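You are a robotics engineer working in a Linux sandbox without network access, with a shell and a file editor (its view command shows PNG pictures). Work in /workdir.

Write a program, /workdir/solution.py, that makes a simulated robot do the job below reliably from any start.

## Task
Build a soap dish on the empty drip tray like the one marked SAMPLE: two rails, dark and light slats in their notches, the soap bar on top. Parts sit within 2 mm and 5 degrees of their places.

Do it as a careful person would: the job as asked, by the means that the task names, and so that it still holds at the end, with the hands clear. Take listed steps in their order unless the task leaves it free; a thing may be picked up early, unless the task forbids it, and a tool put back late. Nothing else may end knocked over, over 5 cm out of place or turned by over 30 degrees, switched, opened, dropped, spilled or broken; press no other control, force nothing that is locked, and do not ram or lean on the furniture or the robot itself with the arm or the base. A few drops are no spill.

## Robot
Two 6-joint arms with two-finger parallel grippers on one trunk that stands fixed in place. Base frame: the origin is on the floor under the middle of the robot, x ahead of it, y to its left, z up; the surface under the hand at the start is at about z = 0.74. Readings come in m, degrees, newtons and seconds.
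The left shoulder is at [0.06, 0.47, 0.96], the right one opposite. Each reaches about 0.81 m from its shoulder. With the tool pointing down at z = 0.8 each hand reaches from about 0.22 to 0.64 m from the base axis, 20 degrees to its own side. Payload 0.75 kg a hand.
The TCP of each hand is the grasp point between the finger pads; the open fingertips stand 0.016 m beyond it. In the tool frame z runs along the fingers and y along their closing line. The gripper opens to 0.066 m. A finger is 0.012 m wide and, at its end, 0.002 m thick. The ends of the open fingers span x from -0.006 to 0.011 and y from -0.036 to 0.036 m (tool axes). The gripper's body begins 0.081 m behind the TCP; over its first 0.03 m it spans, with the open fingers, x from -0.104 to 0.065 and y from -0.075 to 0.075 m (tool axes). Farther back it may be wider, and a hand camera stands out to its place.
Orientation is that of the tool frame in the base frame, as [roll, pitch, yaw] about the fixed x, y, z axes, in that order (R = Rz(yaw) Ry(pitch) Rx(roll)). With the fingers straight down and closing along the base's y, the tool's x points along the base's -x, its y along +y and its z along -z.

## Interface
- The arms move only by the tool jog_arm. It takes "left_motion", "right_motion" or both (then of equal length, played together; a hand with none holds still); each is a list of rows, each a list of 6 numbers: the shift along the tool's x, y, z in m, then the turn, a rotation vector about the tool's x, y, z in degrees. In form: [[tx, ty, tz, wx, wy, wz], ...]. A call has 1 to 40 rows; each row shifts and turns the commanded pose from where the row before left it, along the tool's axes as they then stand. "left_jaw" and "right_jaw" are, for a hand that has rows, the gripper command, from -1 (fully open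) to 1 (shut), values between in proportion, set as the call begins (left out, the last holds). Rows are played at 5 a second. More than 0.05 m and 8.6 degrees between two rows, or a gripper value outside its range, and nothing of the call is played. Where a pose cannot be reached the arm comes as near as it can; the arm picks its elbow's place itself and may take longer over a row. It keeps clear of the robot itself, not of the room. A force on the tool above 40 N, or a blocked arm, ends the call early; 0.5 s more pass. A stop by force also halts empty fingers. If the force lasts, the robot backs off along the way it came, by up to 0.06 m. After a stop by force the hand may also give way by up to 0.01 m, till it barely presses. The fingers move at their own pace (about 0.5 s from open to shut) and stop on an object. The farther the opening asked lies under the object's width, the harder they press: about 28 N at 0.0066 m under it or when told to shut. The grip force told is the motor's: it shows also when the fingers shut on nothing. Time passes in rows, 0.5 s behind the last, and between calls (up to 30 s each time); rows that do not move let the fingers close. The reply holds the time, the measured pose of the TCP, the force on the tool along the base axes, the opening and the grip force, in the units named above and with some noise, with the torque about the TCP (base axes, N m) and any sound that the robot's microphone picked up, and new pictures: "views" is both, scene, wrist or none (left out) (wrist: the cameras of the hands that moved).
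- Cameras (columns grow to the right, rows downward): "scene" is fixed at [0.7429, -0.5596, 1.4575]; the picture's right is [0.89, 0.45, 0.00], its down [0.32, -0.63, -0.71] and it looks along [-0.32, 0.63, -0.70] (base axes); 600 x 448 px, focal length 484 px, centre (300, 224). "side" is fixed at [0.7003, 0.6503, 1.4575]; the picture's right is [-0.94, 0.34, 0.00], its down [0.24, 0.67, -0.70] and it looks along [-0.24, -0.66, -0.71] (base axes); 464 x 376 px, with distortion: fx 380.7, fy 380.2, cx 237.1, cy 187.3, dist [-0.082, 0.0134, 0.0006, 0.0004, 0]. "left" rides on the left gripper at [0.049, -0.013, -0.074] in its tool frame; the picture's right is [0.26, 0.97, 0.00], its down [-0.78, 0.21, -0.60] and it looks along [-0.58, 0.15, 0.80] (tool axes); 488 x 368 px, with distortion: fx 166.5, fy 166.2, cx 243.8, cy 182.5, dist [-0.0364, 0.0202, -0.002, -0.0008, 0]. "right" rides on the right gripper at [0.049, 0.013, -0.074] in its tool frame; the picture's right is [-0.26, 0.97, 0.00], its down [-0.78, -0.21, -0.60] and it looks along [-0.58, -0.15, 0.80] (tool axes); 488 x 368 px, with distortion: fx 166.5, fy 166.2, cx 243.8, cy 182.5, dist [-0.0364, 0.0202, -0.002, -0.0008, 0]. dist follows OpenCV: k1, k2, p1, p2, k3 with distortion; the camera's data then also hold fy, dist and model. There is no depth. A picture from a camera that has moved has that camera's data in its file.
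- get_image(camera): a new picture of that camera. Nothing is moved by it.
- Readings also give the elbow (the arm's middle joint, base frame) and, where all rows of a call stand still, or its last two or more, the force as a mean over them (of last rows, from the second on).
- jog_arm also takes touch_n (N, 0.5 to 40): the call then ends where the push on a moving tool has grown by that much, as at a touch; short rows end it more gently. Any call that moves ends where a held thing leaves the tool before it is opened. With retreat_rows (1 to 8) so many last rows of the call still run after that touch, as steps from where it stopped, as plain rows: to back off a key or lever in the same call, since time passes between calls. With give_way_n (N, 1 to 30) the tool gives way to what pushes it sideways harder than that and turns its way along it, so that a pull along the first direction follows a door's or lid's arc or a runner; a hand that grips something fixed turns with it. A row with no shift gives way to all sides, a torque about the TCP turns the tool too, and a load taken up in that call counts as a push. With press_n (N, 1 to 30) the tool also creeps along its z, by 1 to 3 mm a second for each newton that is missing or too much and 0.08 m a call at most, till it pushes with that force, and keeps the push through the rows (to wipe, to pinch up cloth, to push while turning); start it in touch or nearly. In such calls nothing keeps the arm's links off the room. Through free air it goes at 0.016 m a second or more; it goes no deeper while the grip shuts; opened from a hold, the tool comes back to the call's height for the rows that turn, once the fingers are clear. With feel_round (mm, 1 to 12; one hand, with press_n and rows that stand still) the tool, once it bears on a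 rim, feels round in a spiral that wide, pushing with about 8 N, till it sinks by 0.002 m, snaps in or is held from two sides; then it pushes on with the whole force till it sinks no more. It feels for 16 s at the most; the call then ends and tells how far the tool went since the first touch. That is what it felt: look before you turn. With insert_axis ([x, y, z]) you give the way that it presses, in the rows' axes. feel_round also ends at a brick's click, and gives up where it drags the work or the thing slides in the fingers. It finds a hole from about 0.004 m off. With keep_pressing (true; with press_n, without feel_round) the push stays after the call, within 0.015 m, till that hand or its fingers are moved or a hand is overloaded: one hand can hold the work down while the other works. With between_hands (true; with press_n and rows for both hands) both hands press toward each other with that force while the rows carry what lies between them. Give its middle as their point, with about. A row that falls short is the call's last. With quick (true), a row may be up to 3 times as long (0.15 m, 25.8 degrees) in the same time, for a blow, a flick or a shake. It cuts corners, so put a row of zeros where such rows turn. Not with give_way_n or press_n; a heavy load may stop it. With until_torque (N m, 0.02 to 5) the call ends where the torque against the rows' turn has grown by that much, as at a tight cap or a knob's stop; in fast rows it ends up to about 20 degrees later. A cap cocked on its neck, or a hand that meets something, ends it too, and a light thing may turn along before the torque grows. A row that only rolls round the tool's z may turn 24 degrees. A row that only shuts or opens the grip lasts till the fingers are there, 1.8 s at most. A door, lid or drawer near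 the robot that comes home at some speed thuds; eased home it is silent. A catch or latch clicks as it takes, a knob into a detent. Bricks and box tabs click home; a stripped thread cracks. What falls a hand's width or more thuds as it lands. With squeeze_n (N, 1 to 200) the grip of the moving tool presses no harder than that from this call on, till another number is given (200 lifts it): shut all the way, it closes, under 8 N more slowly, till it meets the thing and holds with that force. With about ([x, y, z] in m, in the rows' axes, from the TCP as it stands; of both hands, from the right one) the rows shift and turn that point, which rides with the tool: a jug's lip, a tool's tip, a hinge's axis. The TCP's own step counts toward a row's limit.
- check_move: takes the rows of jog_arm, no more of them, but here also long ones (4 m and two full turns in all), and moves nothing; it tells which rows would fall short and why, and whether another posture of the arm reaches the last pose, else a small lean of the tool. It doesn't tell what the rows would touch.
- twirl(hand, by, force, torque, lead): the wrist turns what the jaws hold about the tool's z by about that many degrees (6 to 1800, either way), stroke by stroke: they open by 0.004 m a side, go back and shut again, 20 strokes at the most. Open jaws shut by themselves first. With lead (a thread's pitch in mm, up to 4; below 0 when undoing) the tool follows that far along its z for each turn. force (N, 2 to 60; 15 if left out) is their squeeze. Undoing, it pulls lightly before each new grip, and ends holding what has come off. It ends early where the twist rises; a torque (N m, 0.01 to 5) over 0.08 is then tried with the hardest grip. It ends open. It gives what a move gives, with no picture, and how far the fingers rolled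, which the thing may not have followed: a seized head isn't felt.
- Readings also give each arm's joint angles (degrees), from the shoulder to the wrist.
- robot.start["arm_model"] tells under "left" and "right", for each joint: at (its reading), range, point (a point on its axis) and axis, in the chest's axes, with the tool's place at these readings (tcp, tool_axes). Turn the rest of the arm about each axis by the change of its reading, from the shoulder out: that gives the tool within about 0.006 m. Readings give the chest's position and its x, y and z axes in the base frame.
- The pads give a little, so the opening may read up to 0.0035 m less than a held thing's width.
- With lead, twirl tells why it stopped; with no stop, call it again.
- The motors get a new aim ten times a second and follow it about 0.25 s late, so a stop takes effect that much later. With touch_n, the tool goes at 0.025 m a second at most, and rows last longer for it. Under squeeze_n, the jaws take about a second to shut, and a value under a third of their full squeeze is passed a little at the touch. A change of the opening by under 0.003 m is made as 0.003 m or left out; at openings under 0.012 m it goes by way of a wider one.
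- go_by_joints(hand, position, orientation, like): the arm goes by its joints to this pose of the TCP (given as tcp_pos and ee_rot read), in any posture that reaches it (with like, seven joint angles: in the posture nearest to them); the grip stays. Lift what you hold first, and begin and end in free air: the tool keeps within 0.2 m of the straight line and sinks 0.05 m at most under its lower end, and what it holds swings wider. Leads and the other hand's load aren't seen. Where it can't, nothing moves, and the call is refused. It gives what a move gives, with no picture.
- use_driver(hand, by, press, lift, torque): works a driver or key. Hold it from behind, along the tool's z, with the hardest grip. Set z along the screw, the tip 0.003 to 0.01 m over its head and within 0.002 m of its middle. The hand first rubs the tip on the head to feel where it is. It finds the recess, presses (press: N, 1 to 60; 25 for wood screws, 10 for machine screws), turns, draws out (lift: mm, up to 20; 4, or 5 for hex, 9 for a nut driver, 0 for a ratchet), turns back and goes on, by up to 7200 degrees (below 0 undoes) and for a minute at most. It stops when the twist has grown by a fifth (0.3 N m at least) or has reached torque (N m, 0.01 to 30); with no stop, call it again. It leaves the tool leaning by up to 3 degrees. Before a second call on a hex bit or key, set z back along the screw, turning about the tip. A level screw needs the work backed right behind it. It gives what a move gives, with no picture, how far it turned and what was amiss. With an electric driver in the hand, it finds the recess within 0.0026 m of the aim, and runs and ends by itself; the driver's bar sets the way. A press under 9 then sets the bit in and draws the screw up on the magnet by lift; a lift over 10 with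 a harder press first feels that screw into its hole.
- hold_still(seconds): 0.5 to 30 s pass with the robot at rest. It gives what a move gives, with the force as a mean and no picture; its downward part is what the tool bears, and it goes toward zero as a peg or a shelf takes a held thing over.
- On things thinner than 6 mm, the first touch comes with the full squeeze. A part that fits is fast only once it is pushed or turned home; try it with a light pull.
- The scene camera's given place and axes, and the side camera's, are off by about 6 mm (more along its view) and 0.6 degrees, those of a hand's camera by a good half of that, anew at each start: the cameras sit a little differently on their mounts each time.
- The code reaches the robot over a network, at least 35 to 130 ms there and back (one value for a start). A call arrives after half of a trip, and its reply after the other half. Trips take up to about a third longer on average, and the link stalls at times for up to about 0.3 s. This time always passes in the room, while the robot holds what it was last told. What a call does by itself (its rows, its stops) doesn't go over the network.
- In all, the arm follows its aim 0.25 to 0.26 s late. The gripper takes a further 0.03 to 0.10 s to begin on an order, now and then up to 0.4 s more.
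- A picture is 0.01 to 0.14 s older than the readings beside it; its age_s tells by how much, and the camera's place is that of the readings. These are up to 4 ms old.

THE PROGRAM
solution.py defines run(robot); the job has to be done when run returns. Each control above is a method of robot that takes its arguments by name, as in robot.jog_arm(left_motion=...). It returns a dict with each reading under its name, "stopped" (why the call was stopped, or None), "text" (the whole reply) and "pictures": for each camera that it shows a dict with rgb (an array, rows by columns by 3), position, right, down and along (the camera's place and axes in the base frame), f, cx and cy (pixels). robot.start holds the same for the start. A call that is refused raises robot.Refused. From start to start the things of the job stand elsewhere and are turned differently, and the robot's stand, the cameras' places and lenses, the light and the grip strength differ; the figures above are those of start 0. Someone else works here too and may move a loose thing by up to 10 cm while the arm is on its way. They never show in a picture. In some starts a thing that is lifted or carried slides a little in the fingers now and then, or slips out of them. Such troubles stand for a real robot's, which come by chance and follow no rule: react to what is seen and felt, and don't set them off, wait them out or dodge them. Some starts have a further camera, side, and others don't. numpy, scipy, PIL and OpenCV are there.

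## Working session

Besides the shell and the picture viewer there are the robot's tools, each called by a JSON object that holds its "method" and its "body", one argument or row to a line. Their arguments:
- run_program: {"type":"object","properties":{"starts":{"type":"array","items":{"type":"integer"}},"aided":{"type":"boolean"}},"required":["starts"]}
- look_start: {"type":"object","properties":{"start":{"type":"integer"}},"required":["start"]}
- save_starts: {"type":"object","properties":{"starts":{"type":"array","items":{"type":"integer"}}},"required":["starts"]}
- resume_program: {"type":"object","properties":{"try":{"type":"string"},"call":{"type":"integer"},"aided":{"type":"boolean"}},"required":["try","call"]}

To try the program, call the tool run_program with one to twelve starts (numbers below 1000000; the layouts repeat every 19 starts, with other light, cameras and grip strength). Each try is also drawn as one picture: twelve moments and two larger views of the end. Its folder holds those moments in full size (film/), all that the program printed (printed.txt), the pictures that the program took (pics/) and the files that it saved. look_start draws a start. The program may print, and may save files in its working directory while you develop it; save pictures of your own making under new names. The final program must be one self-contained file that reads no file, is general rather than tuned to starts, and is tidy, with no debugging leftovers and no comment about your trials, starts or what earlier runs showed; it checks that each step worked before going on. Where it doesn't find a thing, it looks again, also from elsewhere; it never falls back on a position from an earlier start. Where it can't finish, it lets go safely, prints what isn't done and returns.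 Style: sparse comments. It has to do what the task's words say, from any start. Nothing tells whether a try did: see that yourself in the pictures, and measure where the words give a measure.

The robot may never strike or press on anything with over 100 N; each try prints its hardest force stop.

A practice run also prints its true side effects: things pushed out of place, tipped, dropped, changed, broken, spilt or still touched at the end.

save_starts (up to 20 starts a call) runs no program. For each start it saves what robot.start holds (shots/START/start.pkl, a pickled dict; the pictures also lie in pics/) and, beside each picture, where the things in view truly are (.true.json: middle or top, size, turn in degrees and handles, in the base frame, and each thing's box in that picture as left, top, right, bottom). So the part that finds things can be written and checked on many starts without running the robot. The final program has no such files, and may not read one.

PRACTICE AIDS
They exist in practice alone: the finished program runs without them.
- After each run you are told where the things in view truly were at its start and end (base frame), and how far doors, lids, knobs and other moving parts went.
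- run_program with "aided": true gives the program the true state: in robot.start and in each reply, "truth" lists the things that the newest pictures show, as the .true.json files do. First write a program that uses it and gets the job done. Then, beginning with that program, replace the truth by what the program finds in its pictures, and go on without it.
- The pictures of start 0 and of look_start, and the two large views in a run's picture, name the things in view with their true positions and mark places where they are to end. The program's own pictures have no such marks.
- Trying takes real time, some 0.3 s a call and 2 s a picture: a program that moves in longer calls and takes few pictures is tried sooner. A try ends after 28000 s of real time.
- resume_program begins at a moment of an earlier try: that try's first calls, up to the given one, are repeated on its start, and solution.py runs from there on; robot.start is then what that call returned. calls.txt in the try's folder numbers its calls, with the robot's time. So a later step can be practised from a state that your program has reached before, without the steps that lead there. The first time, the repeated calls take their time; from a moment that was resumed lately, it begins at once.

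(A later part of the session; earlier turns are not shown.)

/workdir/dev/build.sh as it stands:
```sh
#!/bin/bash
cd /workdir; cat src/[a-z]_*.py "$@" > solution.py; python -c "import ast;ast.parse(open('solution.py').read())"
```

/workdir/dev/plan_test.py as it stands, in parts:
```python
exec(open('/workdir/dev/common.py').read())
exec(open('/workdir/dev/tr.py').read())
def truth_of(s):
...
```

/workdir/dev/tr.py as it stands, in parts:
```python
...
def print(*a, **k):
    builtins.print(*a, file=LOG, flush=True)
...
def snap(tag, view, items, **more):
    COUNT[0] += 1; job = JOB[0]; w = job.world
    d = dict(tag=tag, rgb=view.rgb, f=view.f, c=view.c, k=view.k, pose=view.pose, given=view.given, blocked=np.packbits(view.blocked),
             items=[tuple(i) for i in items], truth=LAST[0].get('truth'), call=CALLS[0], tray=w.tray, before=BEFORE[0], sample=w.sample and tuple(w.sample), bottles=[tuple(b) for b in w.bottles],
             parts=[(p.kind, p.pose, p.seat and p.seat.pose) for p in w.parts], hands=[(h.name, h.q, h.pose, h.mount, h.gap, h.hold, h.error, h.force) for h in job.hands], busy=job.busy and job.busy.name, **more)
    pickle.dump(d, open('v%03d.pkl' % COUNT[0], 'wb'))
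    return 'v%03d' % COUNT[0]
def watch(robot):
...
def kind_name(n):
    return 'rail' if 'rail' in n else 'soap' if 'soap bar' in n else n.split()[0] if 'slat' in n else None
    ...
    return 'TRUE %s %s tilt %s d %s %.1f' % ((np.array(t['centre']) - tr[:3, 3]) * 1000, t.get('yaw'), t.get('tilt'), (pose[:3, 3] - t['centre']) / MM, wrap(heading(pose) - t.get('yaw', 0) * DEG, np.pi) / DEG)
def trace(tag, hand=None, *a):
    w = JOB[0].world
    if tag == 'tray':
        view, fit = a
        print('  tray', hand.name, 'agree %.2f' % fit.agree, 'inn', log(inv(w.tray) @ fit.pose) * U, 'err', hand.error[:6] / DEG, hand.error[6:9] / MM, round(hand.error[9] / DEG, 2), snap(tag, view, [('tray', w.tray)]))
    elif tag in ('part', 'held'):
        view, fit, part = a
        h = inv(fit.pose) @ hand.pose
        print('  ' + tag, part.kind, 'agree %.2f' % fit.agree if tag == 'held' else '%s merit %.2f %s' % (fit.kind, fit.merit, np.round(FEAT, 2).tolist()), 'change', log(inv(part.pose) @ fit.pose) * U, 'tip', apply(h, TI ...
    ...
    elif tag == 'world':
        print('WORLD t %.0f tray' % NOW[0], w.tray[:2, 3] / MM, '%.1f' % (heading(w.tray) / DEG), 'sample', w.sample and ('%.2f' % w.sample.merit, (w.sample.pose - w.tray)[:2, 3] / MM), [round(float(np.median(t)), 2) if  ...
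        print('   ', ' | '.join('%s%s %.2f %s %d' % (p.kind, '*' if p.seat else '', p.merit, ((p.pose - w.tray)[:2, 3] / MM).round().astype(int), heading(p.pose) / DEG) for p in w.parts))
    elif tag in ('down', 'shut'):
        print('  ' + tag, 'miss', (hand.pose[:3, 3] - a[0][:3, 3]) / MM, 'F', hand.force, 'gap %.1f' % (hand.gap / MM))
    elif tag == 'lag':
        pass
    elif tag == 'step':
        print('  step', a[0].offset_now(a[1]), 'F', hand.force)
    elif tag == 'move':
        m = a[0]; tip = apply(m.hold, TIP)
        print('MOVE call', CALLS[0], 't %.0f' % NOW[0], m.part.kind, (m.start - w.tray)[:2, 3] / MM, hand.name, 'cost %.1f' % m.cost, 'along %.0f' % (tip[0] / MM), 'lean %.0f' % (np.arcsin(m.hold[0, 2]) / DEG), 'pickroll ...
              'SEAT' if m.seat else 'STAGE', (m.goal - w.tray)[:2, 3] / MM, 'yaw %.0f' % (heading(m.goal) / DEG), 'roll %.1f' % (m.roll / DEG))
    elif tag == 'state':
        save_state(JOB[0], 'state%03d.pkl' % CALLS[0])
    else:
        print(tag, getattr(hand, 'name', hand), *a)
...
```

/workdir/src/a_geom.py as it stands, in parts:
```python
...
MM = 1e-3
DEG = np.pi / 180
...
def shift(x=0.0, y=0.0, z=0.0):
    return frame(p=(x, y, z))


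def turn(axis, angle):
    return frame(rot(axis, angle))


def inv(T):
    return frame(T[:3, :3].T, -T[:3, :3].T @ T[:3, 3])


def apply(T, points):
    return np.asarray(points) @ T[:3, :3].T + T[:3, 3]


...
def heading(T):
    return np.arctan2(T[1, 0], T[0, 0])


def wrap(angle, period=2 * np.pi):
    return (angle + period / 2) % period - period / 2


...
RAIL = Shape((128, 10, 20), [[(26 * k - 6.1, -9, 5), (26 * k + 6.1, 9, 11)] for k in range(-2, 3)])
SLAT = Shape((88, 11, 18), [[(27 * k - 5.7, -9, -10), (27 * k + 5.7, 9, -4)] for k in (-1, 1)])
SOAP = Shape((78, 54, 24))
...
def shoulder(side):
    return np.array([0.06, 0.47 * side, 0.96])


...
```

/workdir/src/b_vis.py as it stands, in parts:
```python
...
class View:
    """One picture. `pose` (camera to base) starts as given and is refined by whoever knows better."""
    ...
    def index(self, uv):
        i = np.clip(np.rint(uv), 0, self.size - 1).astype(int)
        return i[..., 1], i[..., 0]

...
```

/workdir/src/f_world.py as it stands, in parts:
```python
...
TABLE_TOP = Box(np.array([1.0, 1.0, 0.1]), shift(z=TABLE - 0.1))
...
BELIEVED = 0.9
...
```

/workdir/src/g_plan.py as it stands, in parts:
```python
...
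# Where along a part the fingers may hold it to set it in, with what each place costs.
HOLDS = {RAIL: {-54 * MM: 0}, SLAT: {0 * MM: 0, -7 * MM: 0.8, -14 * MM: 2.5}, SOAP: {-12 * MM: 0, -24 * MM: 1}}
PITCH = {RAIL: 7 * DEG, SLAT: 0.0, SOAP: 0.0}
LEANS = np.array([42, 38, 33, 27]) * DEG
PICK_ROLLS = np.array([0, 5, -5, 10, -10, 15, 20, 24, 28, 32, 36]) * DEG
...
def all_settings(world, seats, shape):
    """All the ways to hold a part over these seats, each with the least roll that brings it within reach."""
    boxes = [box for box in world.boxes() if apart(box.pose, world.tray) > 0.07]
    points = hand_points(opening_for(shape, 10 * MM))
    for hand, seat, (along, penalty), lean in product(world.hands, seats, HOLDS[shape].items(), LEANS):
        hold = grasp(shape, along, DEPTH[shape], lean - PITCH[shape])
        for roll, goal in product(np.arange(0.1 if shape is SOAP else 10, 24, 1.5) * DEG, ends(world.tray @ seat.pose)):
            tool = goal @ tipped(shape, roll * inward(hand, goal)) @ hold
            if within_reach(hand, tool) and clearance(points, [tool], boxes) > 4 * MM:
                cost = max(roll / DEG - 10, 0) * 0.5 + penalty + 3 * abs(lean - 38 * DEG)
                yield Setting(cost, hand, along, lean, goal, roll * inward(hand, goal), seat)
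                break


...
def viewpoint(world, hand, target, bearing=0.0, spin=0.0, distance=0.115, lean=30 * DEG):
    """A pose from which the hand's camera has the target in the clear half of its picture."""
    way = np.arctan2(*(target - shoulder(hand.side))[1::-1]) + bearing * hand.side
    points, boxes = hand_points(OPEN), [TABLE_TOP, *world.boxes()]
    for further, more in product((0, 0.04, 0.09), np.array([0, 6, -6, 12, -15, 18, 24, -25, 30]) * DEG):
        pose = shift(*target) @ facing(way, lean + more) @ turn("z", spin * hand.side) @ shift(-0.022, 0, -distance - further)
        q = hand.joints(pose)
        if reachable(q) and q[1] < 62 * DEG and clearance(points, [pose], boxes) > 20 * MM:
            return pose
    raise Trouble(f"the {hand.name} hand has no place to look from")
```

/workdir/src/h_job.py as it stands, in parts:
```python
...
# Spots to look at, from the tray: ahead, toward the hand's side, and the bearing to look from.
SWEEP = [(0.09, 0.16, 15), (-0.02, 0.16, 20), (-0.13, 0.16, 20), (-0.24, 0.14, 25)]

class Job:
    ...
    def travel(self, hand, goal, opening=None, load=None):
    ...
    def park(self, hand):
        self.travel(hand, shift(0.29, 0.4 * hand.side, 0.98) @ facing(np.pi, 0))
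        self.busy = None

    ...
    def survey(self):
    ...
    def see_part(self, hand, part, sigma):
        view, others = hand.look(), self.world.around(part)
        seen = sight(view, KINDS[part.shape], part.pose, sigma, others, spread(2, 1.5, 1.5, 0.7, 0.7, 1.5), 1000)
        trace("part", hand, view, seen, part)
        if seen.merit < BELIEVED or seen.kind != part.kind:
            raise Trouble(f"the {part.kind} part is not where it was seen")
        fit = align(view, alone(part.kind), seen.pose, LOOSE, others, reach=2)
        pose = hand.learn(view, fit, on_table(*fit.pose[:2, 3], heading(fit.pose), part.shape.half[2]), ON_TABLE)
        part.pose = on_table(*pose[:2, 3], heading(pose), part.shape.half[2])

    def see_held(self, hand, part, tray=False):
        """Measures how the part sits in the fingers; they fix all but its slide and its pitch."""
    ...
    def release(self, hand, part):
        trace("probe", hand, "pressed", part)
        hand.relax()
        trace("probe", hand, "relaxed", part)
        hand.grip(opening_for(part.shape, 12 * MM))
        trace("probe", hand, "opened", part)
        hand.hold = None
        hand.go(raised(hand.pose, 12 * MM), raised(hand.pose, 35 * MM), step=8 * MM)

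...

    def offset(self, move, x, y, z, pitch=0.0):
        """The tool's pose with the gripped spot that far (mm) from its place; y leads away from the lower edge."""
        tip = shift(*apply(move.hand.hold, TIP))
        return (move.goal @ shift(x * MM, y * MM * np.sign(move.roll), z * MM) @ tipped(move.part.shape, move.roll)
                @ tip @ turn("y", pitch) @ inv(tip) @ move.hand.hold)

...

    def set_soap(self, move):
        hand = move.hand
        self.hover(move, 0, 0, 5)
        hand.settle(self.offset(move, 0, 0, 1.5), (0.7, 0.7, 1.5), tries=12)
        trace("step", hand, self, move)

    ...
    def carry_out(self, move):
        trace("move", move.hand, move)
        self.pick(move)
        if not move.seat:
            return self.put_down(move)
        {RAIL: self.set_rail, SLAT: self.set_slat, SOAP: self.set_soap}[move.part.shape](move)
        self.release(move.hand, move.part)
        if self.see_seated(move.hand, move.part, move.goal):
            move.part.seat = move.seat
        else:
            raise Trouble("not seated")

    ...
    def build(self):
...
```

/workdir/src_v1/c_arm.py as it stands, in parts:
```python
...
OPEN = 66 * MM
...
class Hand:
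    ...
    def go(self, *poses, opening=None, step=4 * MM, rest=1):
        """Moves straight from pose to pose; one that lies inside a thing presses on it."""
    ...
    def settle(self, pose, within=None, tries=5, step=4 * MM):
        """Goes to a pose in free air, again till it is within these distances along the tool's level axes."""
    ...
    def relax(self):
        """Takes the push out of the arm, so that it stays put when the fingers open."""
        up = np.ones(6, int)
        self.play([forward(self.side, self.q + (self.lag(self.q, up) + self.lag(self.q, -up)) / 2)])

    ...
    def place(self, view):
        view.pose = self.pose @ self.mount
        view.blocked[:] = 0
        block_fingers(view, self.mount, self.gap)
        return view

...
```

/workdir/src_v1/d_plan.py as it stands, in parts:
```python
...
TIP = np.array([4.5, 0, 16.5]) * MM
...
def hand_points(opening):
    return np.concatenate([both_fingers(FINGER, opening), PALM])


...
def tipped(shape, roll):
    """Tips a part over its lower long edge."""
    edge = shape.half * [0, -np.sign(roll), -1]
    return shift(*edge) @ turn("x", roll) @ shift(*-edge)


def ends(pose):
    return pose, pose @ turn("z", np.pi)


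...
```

```bash
cd /workdir && python - <<'EOF'
s=open('src/g_plan.py').read()
s=s.replace('''HOLDS = {RAIL: {-54 * MM: 0}, SLAT: {0 * MM: 0, -7 * MM: 0.8, -14 * MM: 2.5}, SOAP: {-12 * MM: 0, -24 * MM: 1}}
PITCH = {RAIL: 7 * DEG, SLAT: 0.0, SOAP: 0.0}
''','''HOLDS = {RAIL: {-10.5 * MM: 0, -36.5 * MM: 2.5}, SLAT: {2 * MM: 0, -5 * MM: 0.8, -12 * MM: 2.5}, SOAP: {0 * MM: 0, -12 * MM: 1}}
''').replace('lean - PITCH[shape]','lean')
s=s.replace('''    way = np.arctan2(*(target - shoulder(hand.side))[1::-1]) + bearing * hand.side
    points, boxes = hand_points(OPEN), [TABLE_TOP, *world.boxes()]
    for further, more in product((0, 0.04, 0.09), np.array([0, 6, -6, 12, -15, 18, 24, -25, 30]) * DEG):
''','''    points, boxes = hand_points(OPEN), [TABLE_TOP, *world.boxes()]
    for aside, further, more in product(np.array([0, 20, -20]) * DEG, (0, 0.04, 0.09), np.array([0, 6, -6, 12, -15, 18, -25]) * DEG):
        way = np.arctan2(*(target - shoulder(hand.side))[1::-1]) + (bearing + aside) * hand.side
''')
open('src/g_plan.py','w').write(s)
s=open('src/h_job.py').read()
a=s.index('    def offset(self'); b=s.index('    def set_soap')
s=s[:a]+'''    def offset(self, move, x, y, z, yaw=0.0):
        """The tool's pose with the part that far (mm, degrees) from its place; y leads away from the lower edge."""
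        sign = np.sign(move.roll)
        return (move.goal @ shift(x * MM, (y + MIDWAY[move.part.shape]) * MM * sign, z * MM) @ turn("z", yaw * DEG * sign)
                @ tipped(move.part.shape, move.roll) @ move.hand.hold)

    def offset_now(self, move):
        tip = [apply(inv(move.goal) @ tool, TIP) for tool in (move.hand.pose, self.offset(move, 0, 0, 0))]
        return (tip[0] - tip[1]) / MM * [1, np.sign(move.roll), 1]

    def hover(self, move, x, y, z):
        hand, part = move.hand, move.part
        self.travel(hand, self.offset(move, x, y, z + 18), load=part)
        self.see_held(hand, part, tray=True)
        hand.settle(self.offset(move, x, y, z + 3), (2.5, 2.5, 2.5), step=6 * MM)
        self.see_held(hand, part, tray=True)
        hand.settle(self.offset(move, x, y, z), (2, 1.5, 2))

    def work_in(self, move):
        """The part's lower edge is set down in the gap; pressed lightly, it slides to and fro till it drops home."""
        hand = move.hand
        self.hover(move, 0, 3, 13)
        hand.go(self.offset(move, 0, 3, 5), step=2 * MM)
        trace("step", hand, self, move)
        for stroke in STROKES:
            x, y, z = self.offset_now(move)
            hand.go(*(self.offset(move, x, y, z - 4, yaw) for x, y, yaw in [(x, y, 0), *stroke]), step=1.5 * MM)
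            trace("step", hand, self, move)

'''+s[b:]
s=s.replace('''SWEEP = [''','''MIDWAY = {RAIL: 0.5, SLAT: 1.2, SOAP: 0.0}
STROKES = [[(0, -4, 0), (0, 0, 0)], [(4.5, 0, 0), (-4.5, 0, 0), (0, 0, 0)], [(0, 3, 0), (0, -4, 0), (0, 0, 0)],
           [(0, 0, 2), (0, 0, -2), (0, 0, 0)], [(-6, 0, 0), (6, 0, 0), (0, 0, 0)]]
SWEEP = [''')
s=s.replace('''        trace("probe", hand, "pressed", part)
        hand.relax()
        trace("probe", hand, "relaxed", part)
''','')
s=s.replace("{RAIL: self.set_rail, SLAT: self.set_slat, SOAP: self.set_soap}[move.part.shape](move)","(self.set_soap if move.part.shape is SOAP else self.work_in)(move)")
s=s.replace("if seen.merit < BELIEVED or seen.kind != part.kind:","if seen.merit < 0.7 or seen.kind != part.kind:")
open('src/h_job.py','w').write(s)
s=open('dev/tr.py').read()
s=s.replace('''        print('  step', a[0].offset_now(a[1]), 'F', hand.force)
''','''        m = a[1]; txt = ''
        if PROBE[0]:
            r = JOB[0].robot.get_image(camera=hand.name); view = hand.place(View(r['pictures'][hand.name])); txt = snap('step', view, [(m.part.kind, hand.pose @ inv(hand.hold))], part=w.parts.index(m.part), goal=m.goal, roll=m.roll) + true_offset(m)
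        print('  step', a[0].offset_now(m), 'F', hand.force, txt)
''').replace('''def trace(''','''def true_offset(m):
    T = [t for t in LAST[0].get('truth') or [] if kind_name(t['name']) == m.part.kind]
    if not T or 'tray' not in TRUTH: return ''
    g = min(ends(TRUTH['tray']), key=lambda e: abs(wrap(heading(e) - heading(JOB[0].world.tray)))) @ inv(JOB[0].world.tray) @ m.goal
    t = min(T, key=lambda t: np.linalg.norm(t['centre'] - g[:3, 3]))
    return ' TRUE %s yaw %.0f tilt %s' % (apply(inv(g), t['centre']) / MM * [1, np.sign(m.roll), 1], wrap(t['yaw'] * DEG - heading(g), np.pi) / DEG, t.get('tilt'))
def trace(''')
open('dev/tr.py','w').write(s)
EOF
cat > dev/x7.py <<'EOF'


def run(robot):
    robot = watch(robot); PROBE[0] = True
    job = Job(robot); JOB.append(job)
    once = job.work_in
    def twice(move):
        once(move); print('  AGAIN'); move.hand.go(job.offset(move, 0, 0, 20)); once(move)
    job.work_in = twice
    try:
        job.survey()
        trace('state')
        job.build()
    except Trouble as e:
        print('GAVE UP', e)
    job.busy and job.park(job.busy)
    builtins.print('seated', len(job.world.seated), 't', NOW[0])
EOF
dev/build.sh dev/tr.py dev/x7.py
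```

```text
(no output)
```

{"method": "run_program", "body": {
  "starts": [1,3,4,10],
  "aided": true
}}

```text
start 1: the program crashed; ended at 103 s after 30 calls; force stops 0; side effects: none; picture: runs/020_start1/film.png
truly, at the start (base frame, m): notched rail middle [0.319, 0.049, 0.75], turned 111.0 degrees; notched rail middle [0.595, -0.181, 0.75], turned -172.0 degrees; dark slat middle [0.351, 0.218, 0.749], turned -147.0 degrees; light slat middle [0.443, 0.03, 0.749], turned -122.0 degrees; dark slat middle [0.588, 0.162, 0.749], turned -107.0 degrees; light slat middle [0.459, 0.203, 0.749], turned 128.0 degrees; dark slat middle [0.368, -0.198, 0.749], turned -75.0 degrees; spearmint soap bar middle [0.416, -0.097, 0.752], turned 15.0 degrees; rosemary scent bottle middle [0.448, -0.355, 0.788], turned -87.0 degrees; spearmint scent bottle middle [0.538, -0.335, 0.788], turned -86.0 degrees; drip tray middle [0.588, -0.02, 0.748], turned -90.0 degrees; eucalyptus scent bottle middle [0.633, -0.365, 0.788], turned -96.0 degrees
truly, at the end (base frame, m): notched rail middle [0.319, 0.049, 0.75], turned 111.0 degrees; notched rail middle [0.595, -0.181, 0.75], turned -172.0 degrees; dark slat middle [0.351, 0.218, 0.749], turned -147.0 degrees; light slat middle [0.443, 0.03, 0.749], turned -122.0 degrees; dark slat middle [0.588, 0.162, 0.749], turned -107.0 degrees; light slat middle [0.459, 0.203, 0.749], turned 128.0 degrees; dark slat middle [0.368, -0.198, 0.749], turned -75.0 degrees; spearmint soap bar middle [0.416, -0.097, 0.752], turned 15.0 degrees; rosemary scent bottle middle [0.448, -0.355, 0.788], turned -87.0 degrees; spearmint scent bottle middle [0.538, -0.335, 0.788], turned -86.0 degrees; drip tray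 middle [0.588, -0.02, 0.748], turned -90.0 degrees; eucalyptus scent bottle middle [0.633, -0.365, 0.788], turned -96.0 degrees
Traceback (most recent call last):
  File "solution.py", line 1461, in run
    trace('state')
    ~~~~~^^^^^^^^^
  File "solution.py", line 1431, in trace
    save_state(JOB[0], 'state%03d.pkl' % CALLS[0])
    ~~~~~~~~~~^^^^^^^^^^^^^^^^^^^^^^^^^^^^^^^^^^^^
  File "solution.py", line 1440, in save_state
    pickle.dump(dict(job=f(job, ('robot', 'hands', 'world', 'busy')), world=f(job.world, ('hands', 'parts')), calls=CALLS[0], busy=job.busy and job.busy.name, truth=TRUTH,
    ~~~~~~~~~~~^^^^^^^^^^^^^^^^^^^^^^^^^^^^^^^^^^^^^^^^^^^^^^^^^^^^^^^^^^^^^^^^^^^^^^^^^^^^^^^^^^^^^^^^^^^^^^^^^^^^^^^^^^^^^^^^^^^^^^^^^^^^^^^^^^^^^^^^^^^^^^^^^^^^^^^^^^^^
AttributeError: Can't get local object 'run.<locals>.twice'

start 3: the program crashed; ended at 102 s after 30 calls; force stops 0; side effects: none; picture: runs/020_start3/film.png
truly, at the start (base frame, m): notched rail middle [0.456, -0.133, 0.75], turned -57.0 degrees; notched rail middle [0.369, -0.101, 0.75], turned -96.0 degrees; dark slat middle [0.329, 0.183, 0.749], turned 93.0 degrees; light slat middle [0.694, 0.216, 0.749], turned -126.0 degrees; dark slat middle [0.431, 0.083, 0.749], turned -111.0 degrees; light slat middle [0.579, -0.199, 0.749], turned -52.0 degrees; dark slat middle [0.304, 0.009, 0.749], turned -39.0 degrees; spearmint soap bar middle [0.555, 0.251, 0.752], turned 152.0 degrees; drip tray middle [0.588, 0.03, 0.748], turned -90.0 degrees; rosemary scent bottle middle [0.448, -0.305, 0.788], turned -87.0 degrees; spearmint scent bottle middle [0.538, -0.285, 0.788], turned -86.0 degrees
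truly, at the end (base frame, m): notched rail middle [0.456, -0.133, 0.75], turned -57.0 degrees; notched rail middle [0.369, -0.101, 0.75], turned -96.0 degrees; dark slat middle [0.329, 0.183, 0.749], turned 93.0 degrees; light slat middle [0.694, 0.216, 0.749], turned -126.0 degrees; dark slat middle [0.431, 0.083, 0.749], turned -111.0 degrees; light slat middle [0.579, -0.199, 0.749], turned -52.0 degrees; dark slat middle [0.304, 0.009, 0.749], turned -39.0 degrees; spearmint soap bar middle [0.555, 0.251, 0.752], turned 152.0 degrees; rosemary scent bottle middle [0.448, -0.305, 0.788], turned -87.0 degrees; spearmint scent bottle middle [0.538, -0.285, 0.788], turned -86.0 degrees; drip tray middle [0.588, 0.03, 0.748], turned -90.0 degrees; eucalyptus scent bottle middle [0.633, -0.315, 0.788], turned -96.0 degrees
Traceback (most recent call last):
  File "solution.py", line 1461, in run
    trace('state')
    ~~~~~^^^^^^^^^
  File "solution.py", line 1431, in trace
    save_state(JOB[0], 'state%03d.pkl' % CALLS[0])
    ~~~~~~~~~~^^^^^^^^^^^^^^^^^^^^^^^^^^^^^^^^^^^^
  File "solution.py", line 1440, in save_state
    pickle.dump(dict(job=f(job, ('robot', 'hands', 'world', 'busy')), world=f(job.world, ('hands', 'parts')), calls=CALLS[0], busy=job.busy and job.busy.name, truth=TRUTH,
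    ~~~~~~~~~~~^^^^^^^^^^^^^^^^^^^^^^^^^^^^^^^^^^^^^^^^^^^^^^^^^^^^^^^^^^^^^^^^^^^^^^^^^^^^^^^^^^^^^^^^^^^^^^^^^^^^^^^^^^^^^^^^^^^^^^^^^^^^^^^^^^^^^^^^^^^^^^^^^^^^^^^^^^^^
AttributeError: Can't get local object 'run.<locals>.twice'

start 4: the program crashed; ended at 100 s after 30 calls; force stops 0; side effects: none; picture: runs/020_start4/film.png
truly, at the start (base frame, m): notched rail middle [0.534, -0.178, 0.75], turned 17.0 degrees; notched rail middle [0.49, -0.002, 0.75], turned 92.0 degrees; dark slat middle [0.355, 0.06, 0.749], turned -10.0 degrees; light slat middle [0.428, 0.159, 0.749], turned -88.0 degrees; dark slat middle [0.351, 0.228, 0.749], turned 45.0 degrees; light slat middle [0.517, 0.216, 0.749], turned 20.0 degrees; dark slat middle [0.314, -0.117, 0.749], turned 66.0 degrees; spearmint soap bar middle [0.516, 0.136, 0.752], turned 143.0 degrees; rosemary scent bottle middle [0.448, -0.355, 0.788], turned -87.0 degrees; spearmint scent bottle middle [0.538, -0.335, 0.788], turned -86.0 degrees; drip tray middle [0.588, -0.02, 0.748], turned -90.0 degrees; eucalyptus scent bottle middle [0.633, -0.365, 0.788], turned -96.0 degrees
truly, at the end (base frame, m): notched rail middle [0.534, -0.178, 0.75], turned 17.0 degrees; notched rail middle [0.49, -0.002, 0.75], turned 92.0 degrees; dark slat middle [0.355, 0.06, 0.749], turned -10.0 degrees; light slat middle [0.428, 0.159, 0.749], turned -88.0 degrees; dark slat middle [0.351, 0.228, 0.749], turned 45.0 degrees; light slat middle [0.517, 0.216, 0.749], turned 20.0 degrees; dark slat middle [0.314, -0.117, 0.749], turned 66.0 degrees; spearmint soap bar middle [0.516, 0.136, 0.752], turned 143.0 degrees; rosemary scent bottle middle [0.448, -0.355, 0.788], turned -87.0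 degrees; spearmint scent bottle middle [0.538, -0.335, 0.788], turned -86.0 degrees; drip tray middle [0.588, -0.02, 0.748], turned -90.0 degrees; eucalyptus scent bottle middle [0.633, -0.365, 0.788], turned -96.0 degrees
Traceback (most recent call last):
  File "solution.py", line 1461, in run
    trace('state')
    ~~~~~^^^^^^^^^
  File "solution.py", line 1431, in trace
    save_state(JOB[0], 'state%03d.pkl' % CALLS[0])
    ~~~~~~~~~~^^^^^^^^^^^^^^^^^^^^^^^^^^^^^^^^^^^^
  File "solution.py", line 1440, in save_state
    pickle.dump(dict(job=f(job, ('robot', 'hands', 'world', 'busy')), world=f(job.world, ('hands', 'parts')), calls=CALLS[0], busy=job.busy and job.busy.name, truth=TRUTH,
    ~~~~~~~~~~~^^^^^^^^^^^^^^^^^^^^^^^^^^^^^^^^^^^^^^^^^^^^^^^^^^^^^^^^^^^^^^^^^^^^^^^^^^^^^^^^^^^^^^^^^^^^^^^^^^^^^^^^^^^^^^^^^^^^^^^^^^^^^^^^^^^^^^^^^^^^^^^^^^^^^^^^^^^^
AttributeError: Can't get local object 'run.<locals>.twice'

start 10: the program crashed; ended at 106 s after 32 calls; force stops 0; side effects: none; picture: runs/020_start10/film.png
truly, at the start (base frame, m): notched rail middle [0.413, -0.196, 0.75], turned 12.0 degrees; notched rail middle [0.495, -0.125, 0.75], turned 19.0 degrees; dark slat middle [0.286, 0.168, 0.749], turned -140.0 degrees; light slat middle [0.535, 0.298, 0.749], turned -156.0 degrees; dark slat middle [0.434, 0.002, 0.749], turned -81.0 degrees; light slat middle [0.335, 0.045, 0.749], turned 48.0 degrees; dark slat middle [0.405, 0.144, 0.749], turned -81.0 degrees; spearmint soap bar middle [0.664, 0.319, 0.752], turned 3.0 degrees; rosemary scent bottle middle [0.448, -0.255, 0.788], turned -87.0 degrees; drip tray middle [0.588, 0.08, 0.748], turned -90.0 degrees; spearmint scent bottle middle [0.538, -0.235, 0.788],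 turned -86.0 degrees
truly, at the end (base frame, m): notched rail middle [0.413, -0.196, 0.75], turned 12.0 degrees; notched rail middle [0.495, -0.125, 0.75], turned 19.0 degrees; dark slat middle [0.286, 0.168, 0.749], turned -140.0 degrees; light slat middle [0.535, 0.298, 0.749], turned -156.0 degrees; dark slat middle [0.434, 0.002, 0.749], turned -81.0 degrees; light slat middle [0.335, 0.045, 0.749], turned 48.0 degrees; dark slat middle [0.405, 0.144, 0.749], turned -81.0 degrees; spearmint soap bar middle [0.664, 0.319, 0.752], turned 3.0 degrees; rosemary scent bottle middle [0.448, -0.255, 0.788], turned -87.0 degrees; spearmint scent bottle middle [0.538, -0.235, 0.788], turned -86.0 degrees; drip tray middle [0.588, 0.08, 0.748], turned -90.0 degrees; eucalyptus scent bottle middle [0.633, -0.265, 0.788], turned -96.0 degrees
Traceback (most recent call last):
  File "solution.py", line 1461, in run
    trace('state')
    ~~~~~^^^^^^^^^
  File "solution.py", line 1431, in trace
    save_state(JOB[0], 'state%03d.pkl' % CALLS[0])
    ~~~~~~~~~~^^^^^^^^^^^^^^^^^^^^^^^^^^^^^^^^^^^^
  File "solution.py", line 1440, in save_state
    pickle.dump(dict(job=f(job, ('robot', 'hands', 'world', 'busy')), world=f(job.world, ('hands', 'parts')), calls=CALLS[0], busy=job.busy and job.busy.name, truth=TRUTH,
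    ~~~~~~~~~~~^^^^^^^^^^^^^^^^^^^^^^^^^^^^^^^^^^^^^^^^^^^^^^^^^^^^^^^^^^^^^^^^^^^^^^^^^^^^^^^^^^^^^^^^^^^^^^^^^^^^^^^^^^^^^^^^^^^^^^^^^^^^^^^^^^^^^^^^^^^^^^^^^^^^^^^^^^^^
AttributeError: Can't get local object 'run.<locals>.twice'
```

```bash
cd /workdir && cat > dev/x7.py <<'EOF'


def run(robot):
    robot = watch(robot); PROBE[0] = True
    job = Job(robot); JOB.append(job)
    once = Job.work_in
    def twice(job, move):
        once(job, move); print('  AGAIN'); move.hand.go(job.offset(move, 0, 0, 20)); once(job, move)
    Job.work_in = twice
    try:
        job.survey()
        trace('state')
        job.build()
        job.busy and job.park(job.busy)
    except Exception as e:
        import traceback; print('GAVE UP', traceback.format_exc()); builtins.print(repr(e)[:100])
    builtins.print('seated', len(job.world.seated), 't', NOW[0])
EOF
dev/build.sh dev/tr.py dev/x7.py
```

```text
(no output)
```

{"method": "run_program", "body": {
  "starts": [1,3,4,10],
  "aided": true
}}

```text
start 1: the program ran to its end; ended at 329 s after 133 calls; force stops 1, the hardest at 40 N; side effects: none; picture: runs/021_start1/film.png
truly, at the start (base frame, m): notched rail middle [0.319, 0.049, 0.75], turned 111.0 degrees; notched rail middle [0.595, -0.181, 0.75], turned -172.0 degrees; dark slat middle [0.351, 0.218, 0.749], turned -147.0 degrees; light slat middle [0.443, 0.03, 0.749], turned -122.0 degrees; dark slat middle [0.588, 0.162, 0.749], turned -107.0 degrees; light slat middle [0.459, 0.203, 0.749], turned 128.0 degrees; dark slat middle [0.368, -0.198, 0.749], turned -75.0 degrees; spearmint soap bar middle [0.416, -0.097, 0.752], turned 15.0 degrees; rosemary scent bottle middle [0.448, -0.355, 0.788], turned -87.0 degrees;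 spearmint scent bottle middle [0.538, -0.335, 0.788], turned -86.0 degrees; drip tray middle [0.588, -0.02, 0.748], turned -90.0 degrees; eucalyptus scent bottle middle [0.633, -0.365, 0.788], turned -96.0 degrees
truly, at the end (base frame, m): notched rail middle [0.615, -0.019, 0.758], turned 90.0 degrees; notched rail middle [0.562, -0.019, 0.758], turned -90.0 degrees; dark slat middle [0.351, 0.218, 0.749], turned -147.0 degrees; light slat middle [0.443, 0.03, 0.749], turned -122.0 degrees; dark slat middle [0.588, 0.162, 0.749], turned -107.0 degrees; light slat middle [0.459, 0.203, 0.749], turned 128.0 degrees; dark slat middle [0.368, -0.198, 0.749], turned -75.0 degrees; spearmint soap bar middle [0.416, -0.097, 0.752], turned 15.0 degrees; rosemary scent bottle middle [0.448, -0.355, 0.788], turned -87.0 degrees; spearmint scent bottle middle [0.538, -0.335, 0.788], turned -86.0 degrees; drip tray middle [0.589, -0.019, 0.748], turned -90.0 degrees; eucalyptus scent bottle middle [0.633, -0.365, 0.788], turned -96.0 degrees
Trouble('no rail part is in sight')
seated 1 t 329.2

start 3: the program ran to its end; ended at 441 s after 180 calls; force stops 1, the hardest at 40 N; side effects: none; picture: runs/021_start3/film.png
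truly, at the start (base frame, m): notched rail middle [0.456, -0.133, 0.75], turned -57.0 degrees; notched rail middle [0.369, -0.101, 0.75], turned -96.0 degrees; dark slat middle [0.329, 0.183, 0.749], turned 93.0 degrees; light slat middle [0.694, 0.216, 0.749], turned -126.0 degrees; dark slat middle [0.431, 0.083, 0.749], turned -111.0 degrees; light slat middle [0.579, -0.199, 0.749], turned -52.0 degrees; dark slat middle [0.304, 0.009, 0.749], turned -39.0 degrees; spearmint soap bar middle [0.555, 0.251, 0.752], turned 152.0 degrees; drip tray middle [0.588, 0.03, 0.748], turned -90.0 degrees; rosemary scent bottle middle [0.448, -0.305, 0.788], turned -87.0 degrees; spearmint scent bottle middle [0.538, -0.285, 0.788], turned -86.0 degrees
truly, at the end (base frame, m): notched rail middle [0.557, 0.031, 0.76], turned 90.0 degrees; notched rail middle [0.58, 0.031, 0.757], turned -93.0 degrees; dark slat middle [0.329, 0.183, 0.749], turned 93.0 degrees; light slat middle [0.694, 0.216, 0.749], turned -126.0 degrees; dark slat middle [0.431, 0.083, 0.749], turned -111.0 degrees; light slat middle [0.579, -0.199, 0.749], turned -52.0 degrees; dark slat middle [0.304, 0.009, 0.749], turned -39.0 degrees; spearmint soap bar middle [0.555, 0.251, 0.752], turned 152.0 degrees; rosemary scent bottle middle [0.448, -0.305, 0.788], turned -87.0 degrees; spearmint scent bottle middle [0.538, -0.285, 0.788], turned -86.0 degrees; drip tray middle [0.587, 0.031, 0.748], turned -90.0 degrees; eucalyptus scent bottle middle [0.633, -0.315, 0.788], turned -96.0 degrees
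Trouble('no rail part is in sight')
seated 0 t 441.0

start 4: the program ran to its end; ended at 462 s after 186 calls; force stops 2, the hardest at 40 N; side effects: none; picture: runs/021_start4/film.png
truly, at the start (base frame, m): notched rail middle [0.534, -0.178, 0.75], turned 17.0 degrees; notched rail middle [0.49, -0.002, 0.75], turned 92.0 degrees; dark slat middle [0.355, 0.06, 0.749], turned -10.0 degrees; light slat middle [0.428, 0.159, 0.749], turned -88.0 degrees; dark slat middle [0.351, 0.228, 0.749], turned 45.0 degrees; light slat middle [0.517, 0.216, 0.749], turned 20.0 degrees; dark slat middle [0.314, -0.117, 0.749], turned 66.0 degrees; spearmint soap bar middle [0.516, 0.136, 0.752], turned 143.0 degrees; rosemary scent bottle middle [0.448, -0.355, 0.788], turned -87.0 degrees; spearmint scent bottle middle [0.538, -0.335, 0.788], turned -86.0 degrees; drip tray middle [0.588, -0.02, 0.748], turned -90.0 degrees; eucalyptus scent bottle middle [0.633, -0.365, 0.788], turned -96.0 degrees
truly, at the end (base frame, m): notched rail middle [0.551, -0.028, 0.766], turned 91.0 degrees; notched rail middle [0.562, -0.019, 0.758], turned 90.0 degrees; dark slat middle [0.355, 0.06, 0.749], turned -10.0 degrees; light slat middle [0.428, 0.159, 0.749], turned -88.0 degrees; dark slat middle [0.351, 0.228, 0.749], turned 45.0 degrees; light slat middle [0.517, 0.216, 0.749], turned 20.0 degrees; dark slat middle [0.314, -0.117, 0.749], turned 66.0 degrees; spearmint soap bar middle [0.516, 0.136, 0.752], turned 143.0 degrees; rosemary scent bottle middle [0.448, -0.355, 0.788], turned -87.0 degrees; spearmint scent bottle middle [0.538, -0.335, 0.788], turned -86.0 degrees; drip tray middle [0.589, -0.019, 0.748], turned -90.0 degrees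; eucalyptus scent bottle middle [0.633, -0.365, 0.788], turned -96.0 degrees
Trouble('no rail part is in sight')
seated 0 t 462.0

start 10: the program ran to its end; ended at 797 s after 395 calls; force stops 0; side effects: none; picture: runs/021_start10/film.png
truly, at the start (base frame, m): notched rail middle [0.413, -0.196, 0.75], turned 12.0 degrees; notched rail middle [0.495, -0.125, 0.75], turned 19.0 degrees; dark slat middle [0.286, 0.168, 0.749], turned -140.0 degrees; light slat middle [0.535, 0.298, 0.749], turned -156.0 degrees; dark slat middle [0.434, 0.002, 0.749], turned -81.0 degrees; light slat middle [0.335, 0.045, 0.749], turned 48.0 degrees; dark slat middle [0.405, 0.144, 0.749], turned -81.0 degrees; spearmint soap bar middle [0.664, 0.319, 0.752], turned 3.0 degrees; rosemary scent bottle middle [0.448, -0.255, 0.788], turned -87.0 degrees; drip tray middle [0.588, 0.08, 0.748], turned -90.0 degrees; spearmint scent bottle middle [0.538, -0.235, 0.788], turned -86.0 degrees
truly, at the end (base frame, m): notched rail middle [0.616, 0.08, 0.758], turned -90.0 degrees; notched rail middle [0.562, 0.08, 0.758], turned -90.0 degrees; dark slat middle [0.589, 0.08, 0.767], turned 0.0 degrees; light slat middle [0.535, 0.298, 0.749], turned -156.0 degrees; dark slat middle [0.589, 0.028, 0.767], turned 0.0 degrees; light slat middle [0.589, 0.054, 0.767], turned 0.0 degrees; dark slat middle [0.59, 0.132, 0.767], turned 0.0 degrees; spearmint soap bar middle [0.664, 0.319, 0.752], turned 3.0 degrees; drip tray middle [0.589, 0.08, 0.748], turned -90.0 degrees; sample soap dish middle [0.771, -0.039, 0.786], turned -123.0 degrees; rosemary scent bottle middle [0.448, -0.255, 0.788], turned -87.0 degrees; spearmint scent bottle middle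 [0.538, -0.235, 0.788], turned -86.0 degrees; eucalyptus scent bottle middle [0.633, -0.265, 0.788], turned -96.0 degrees
Trouble('no light part can be reached')
seated 6 t 797.4
```

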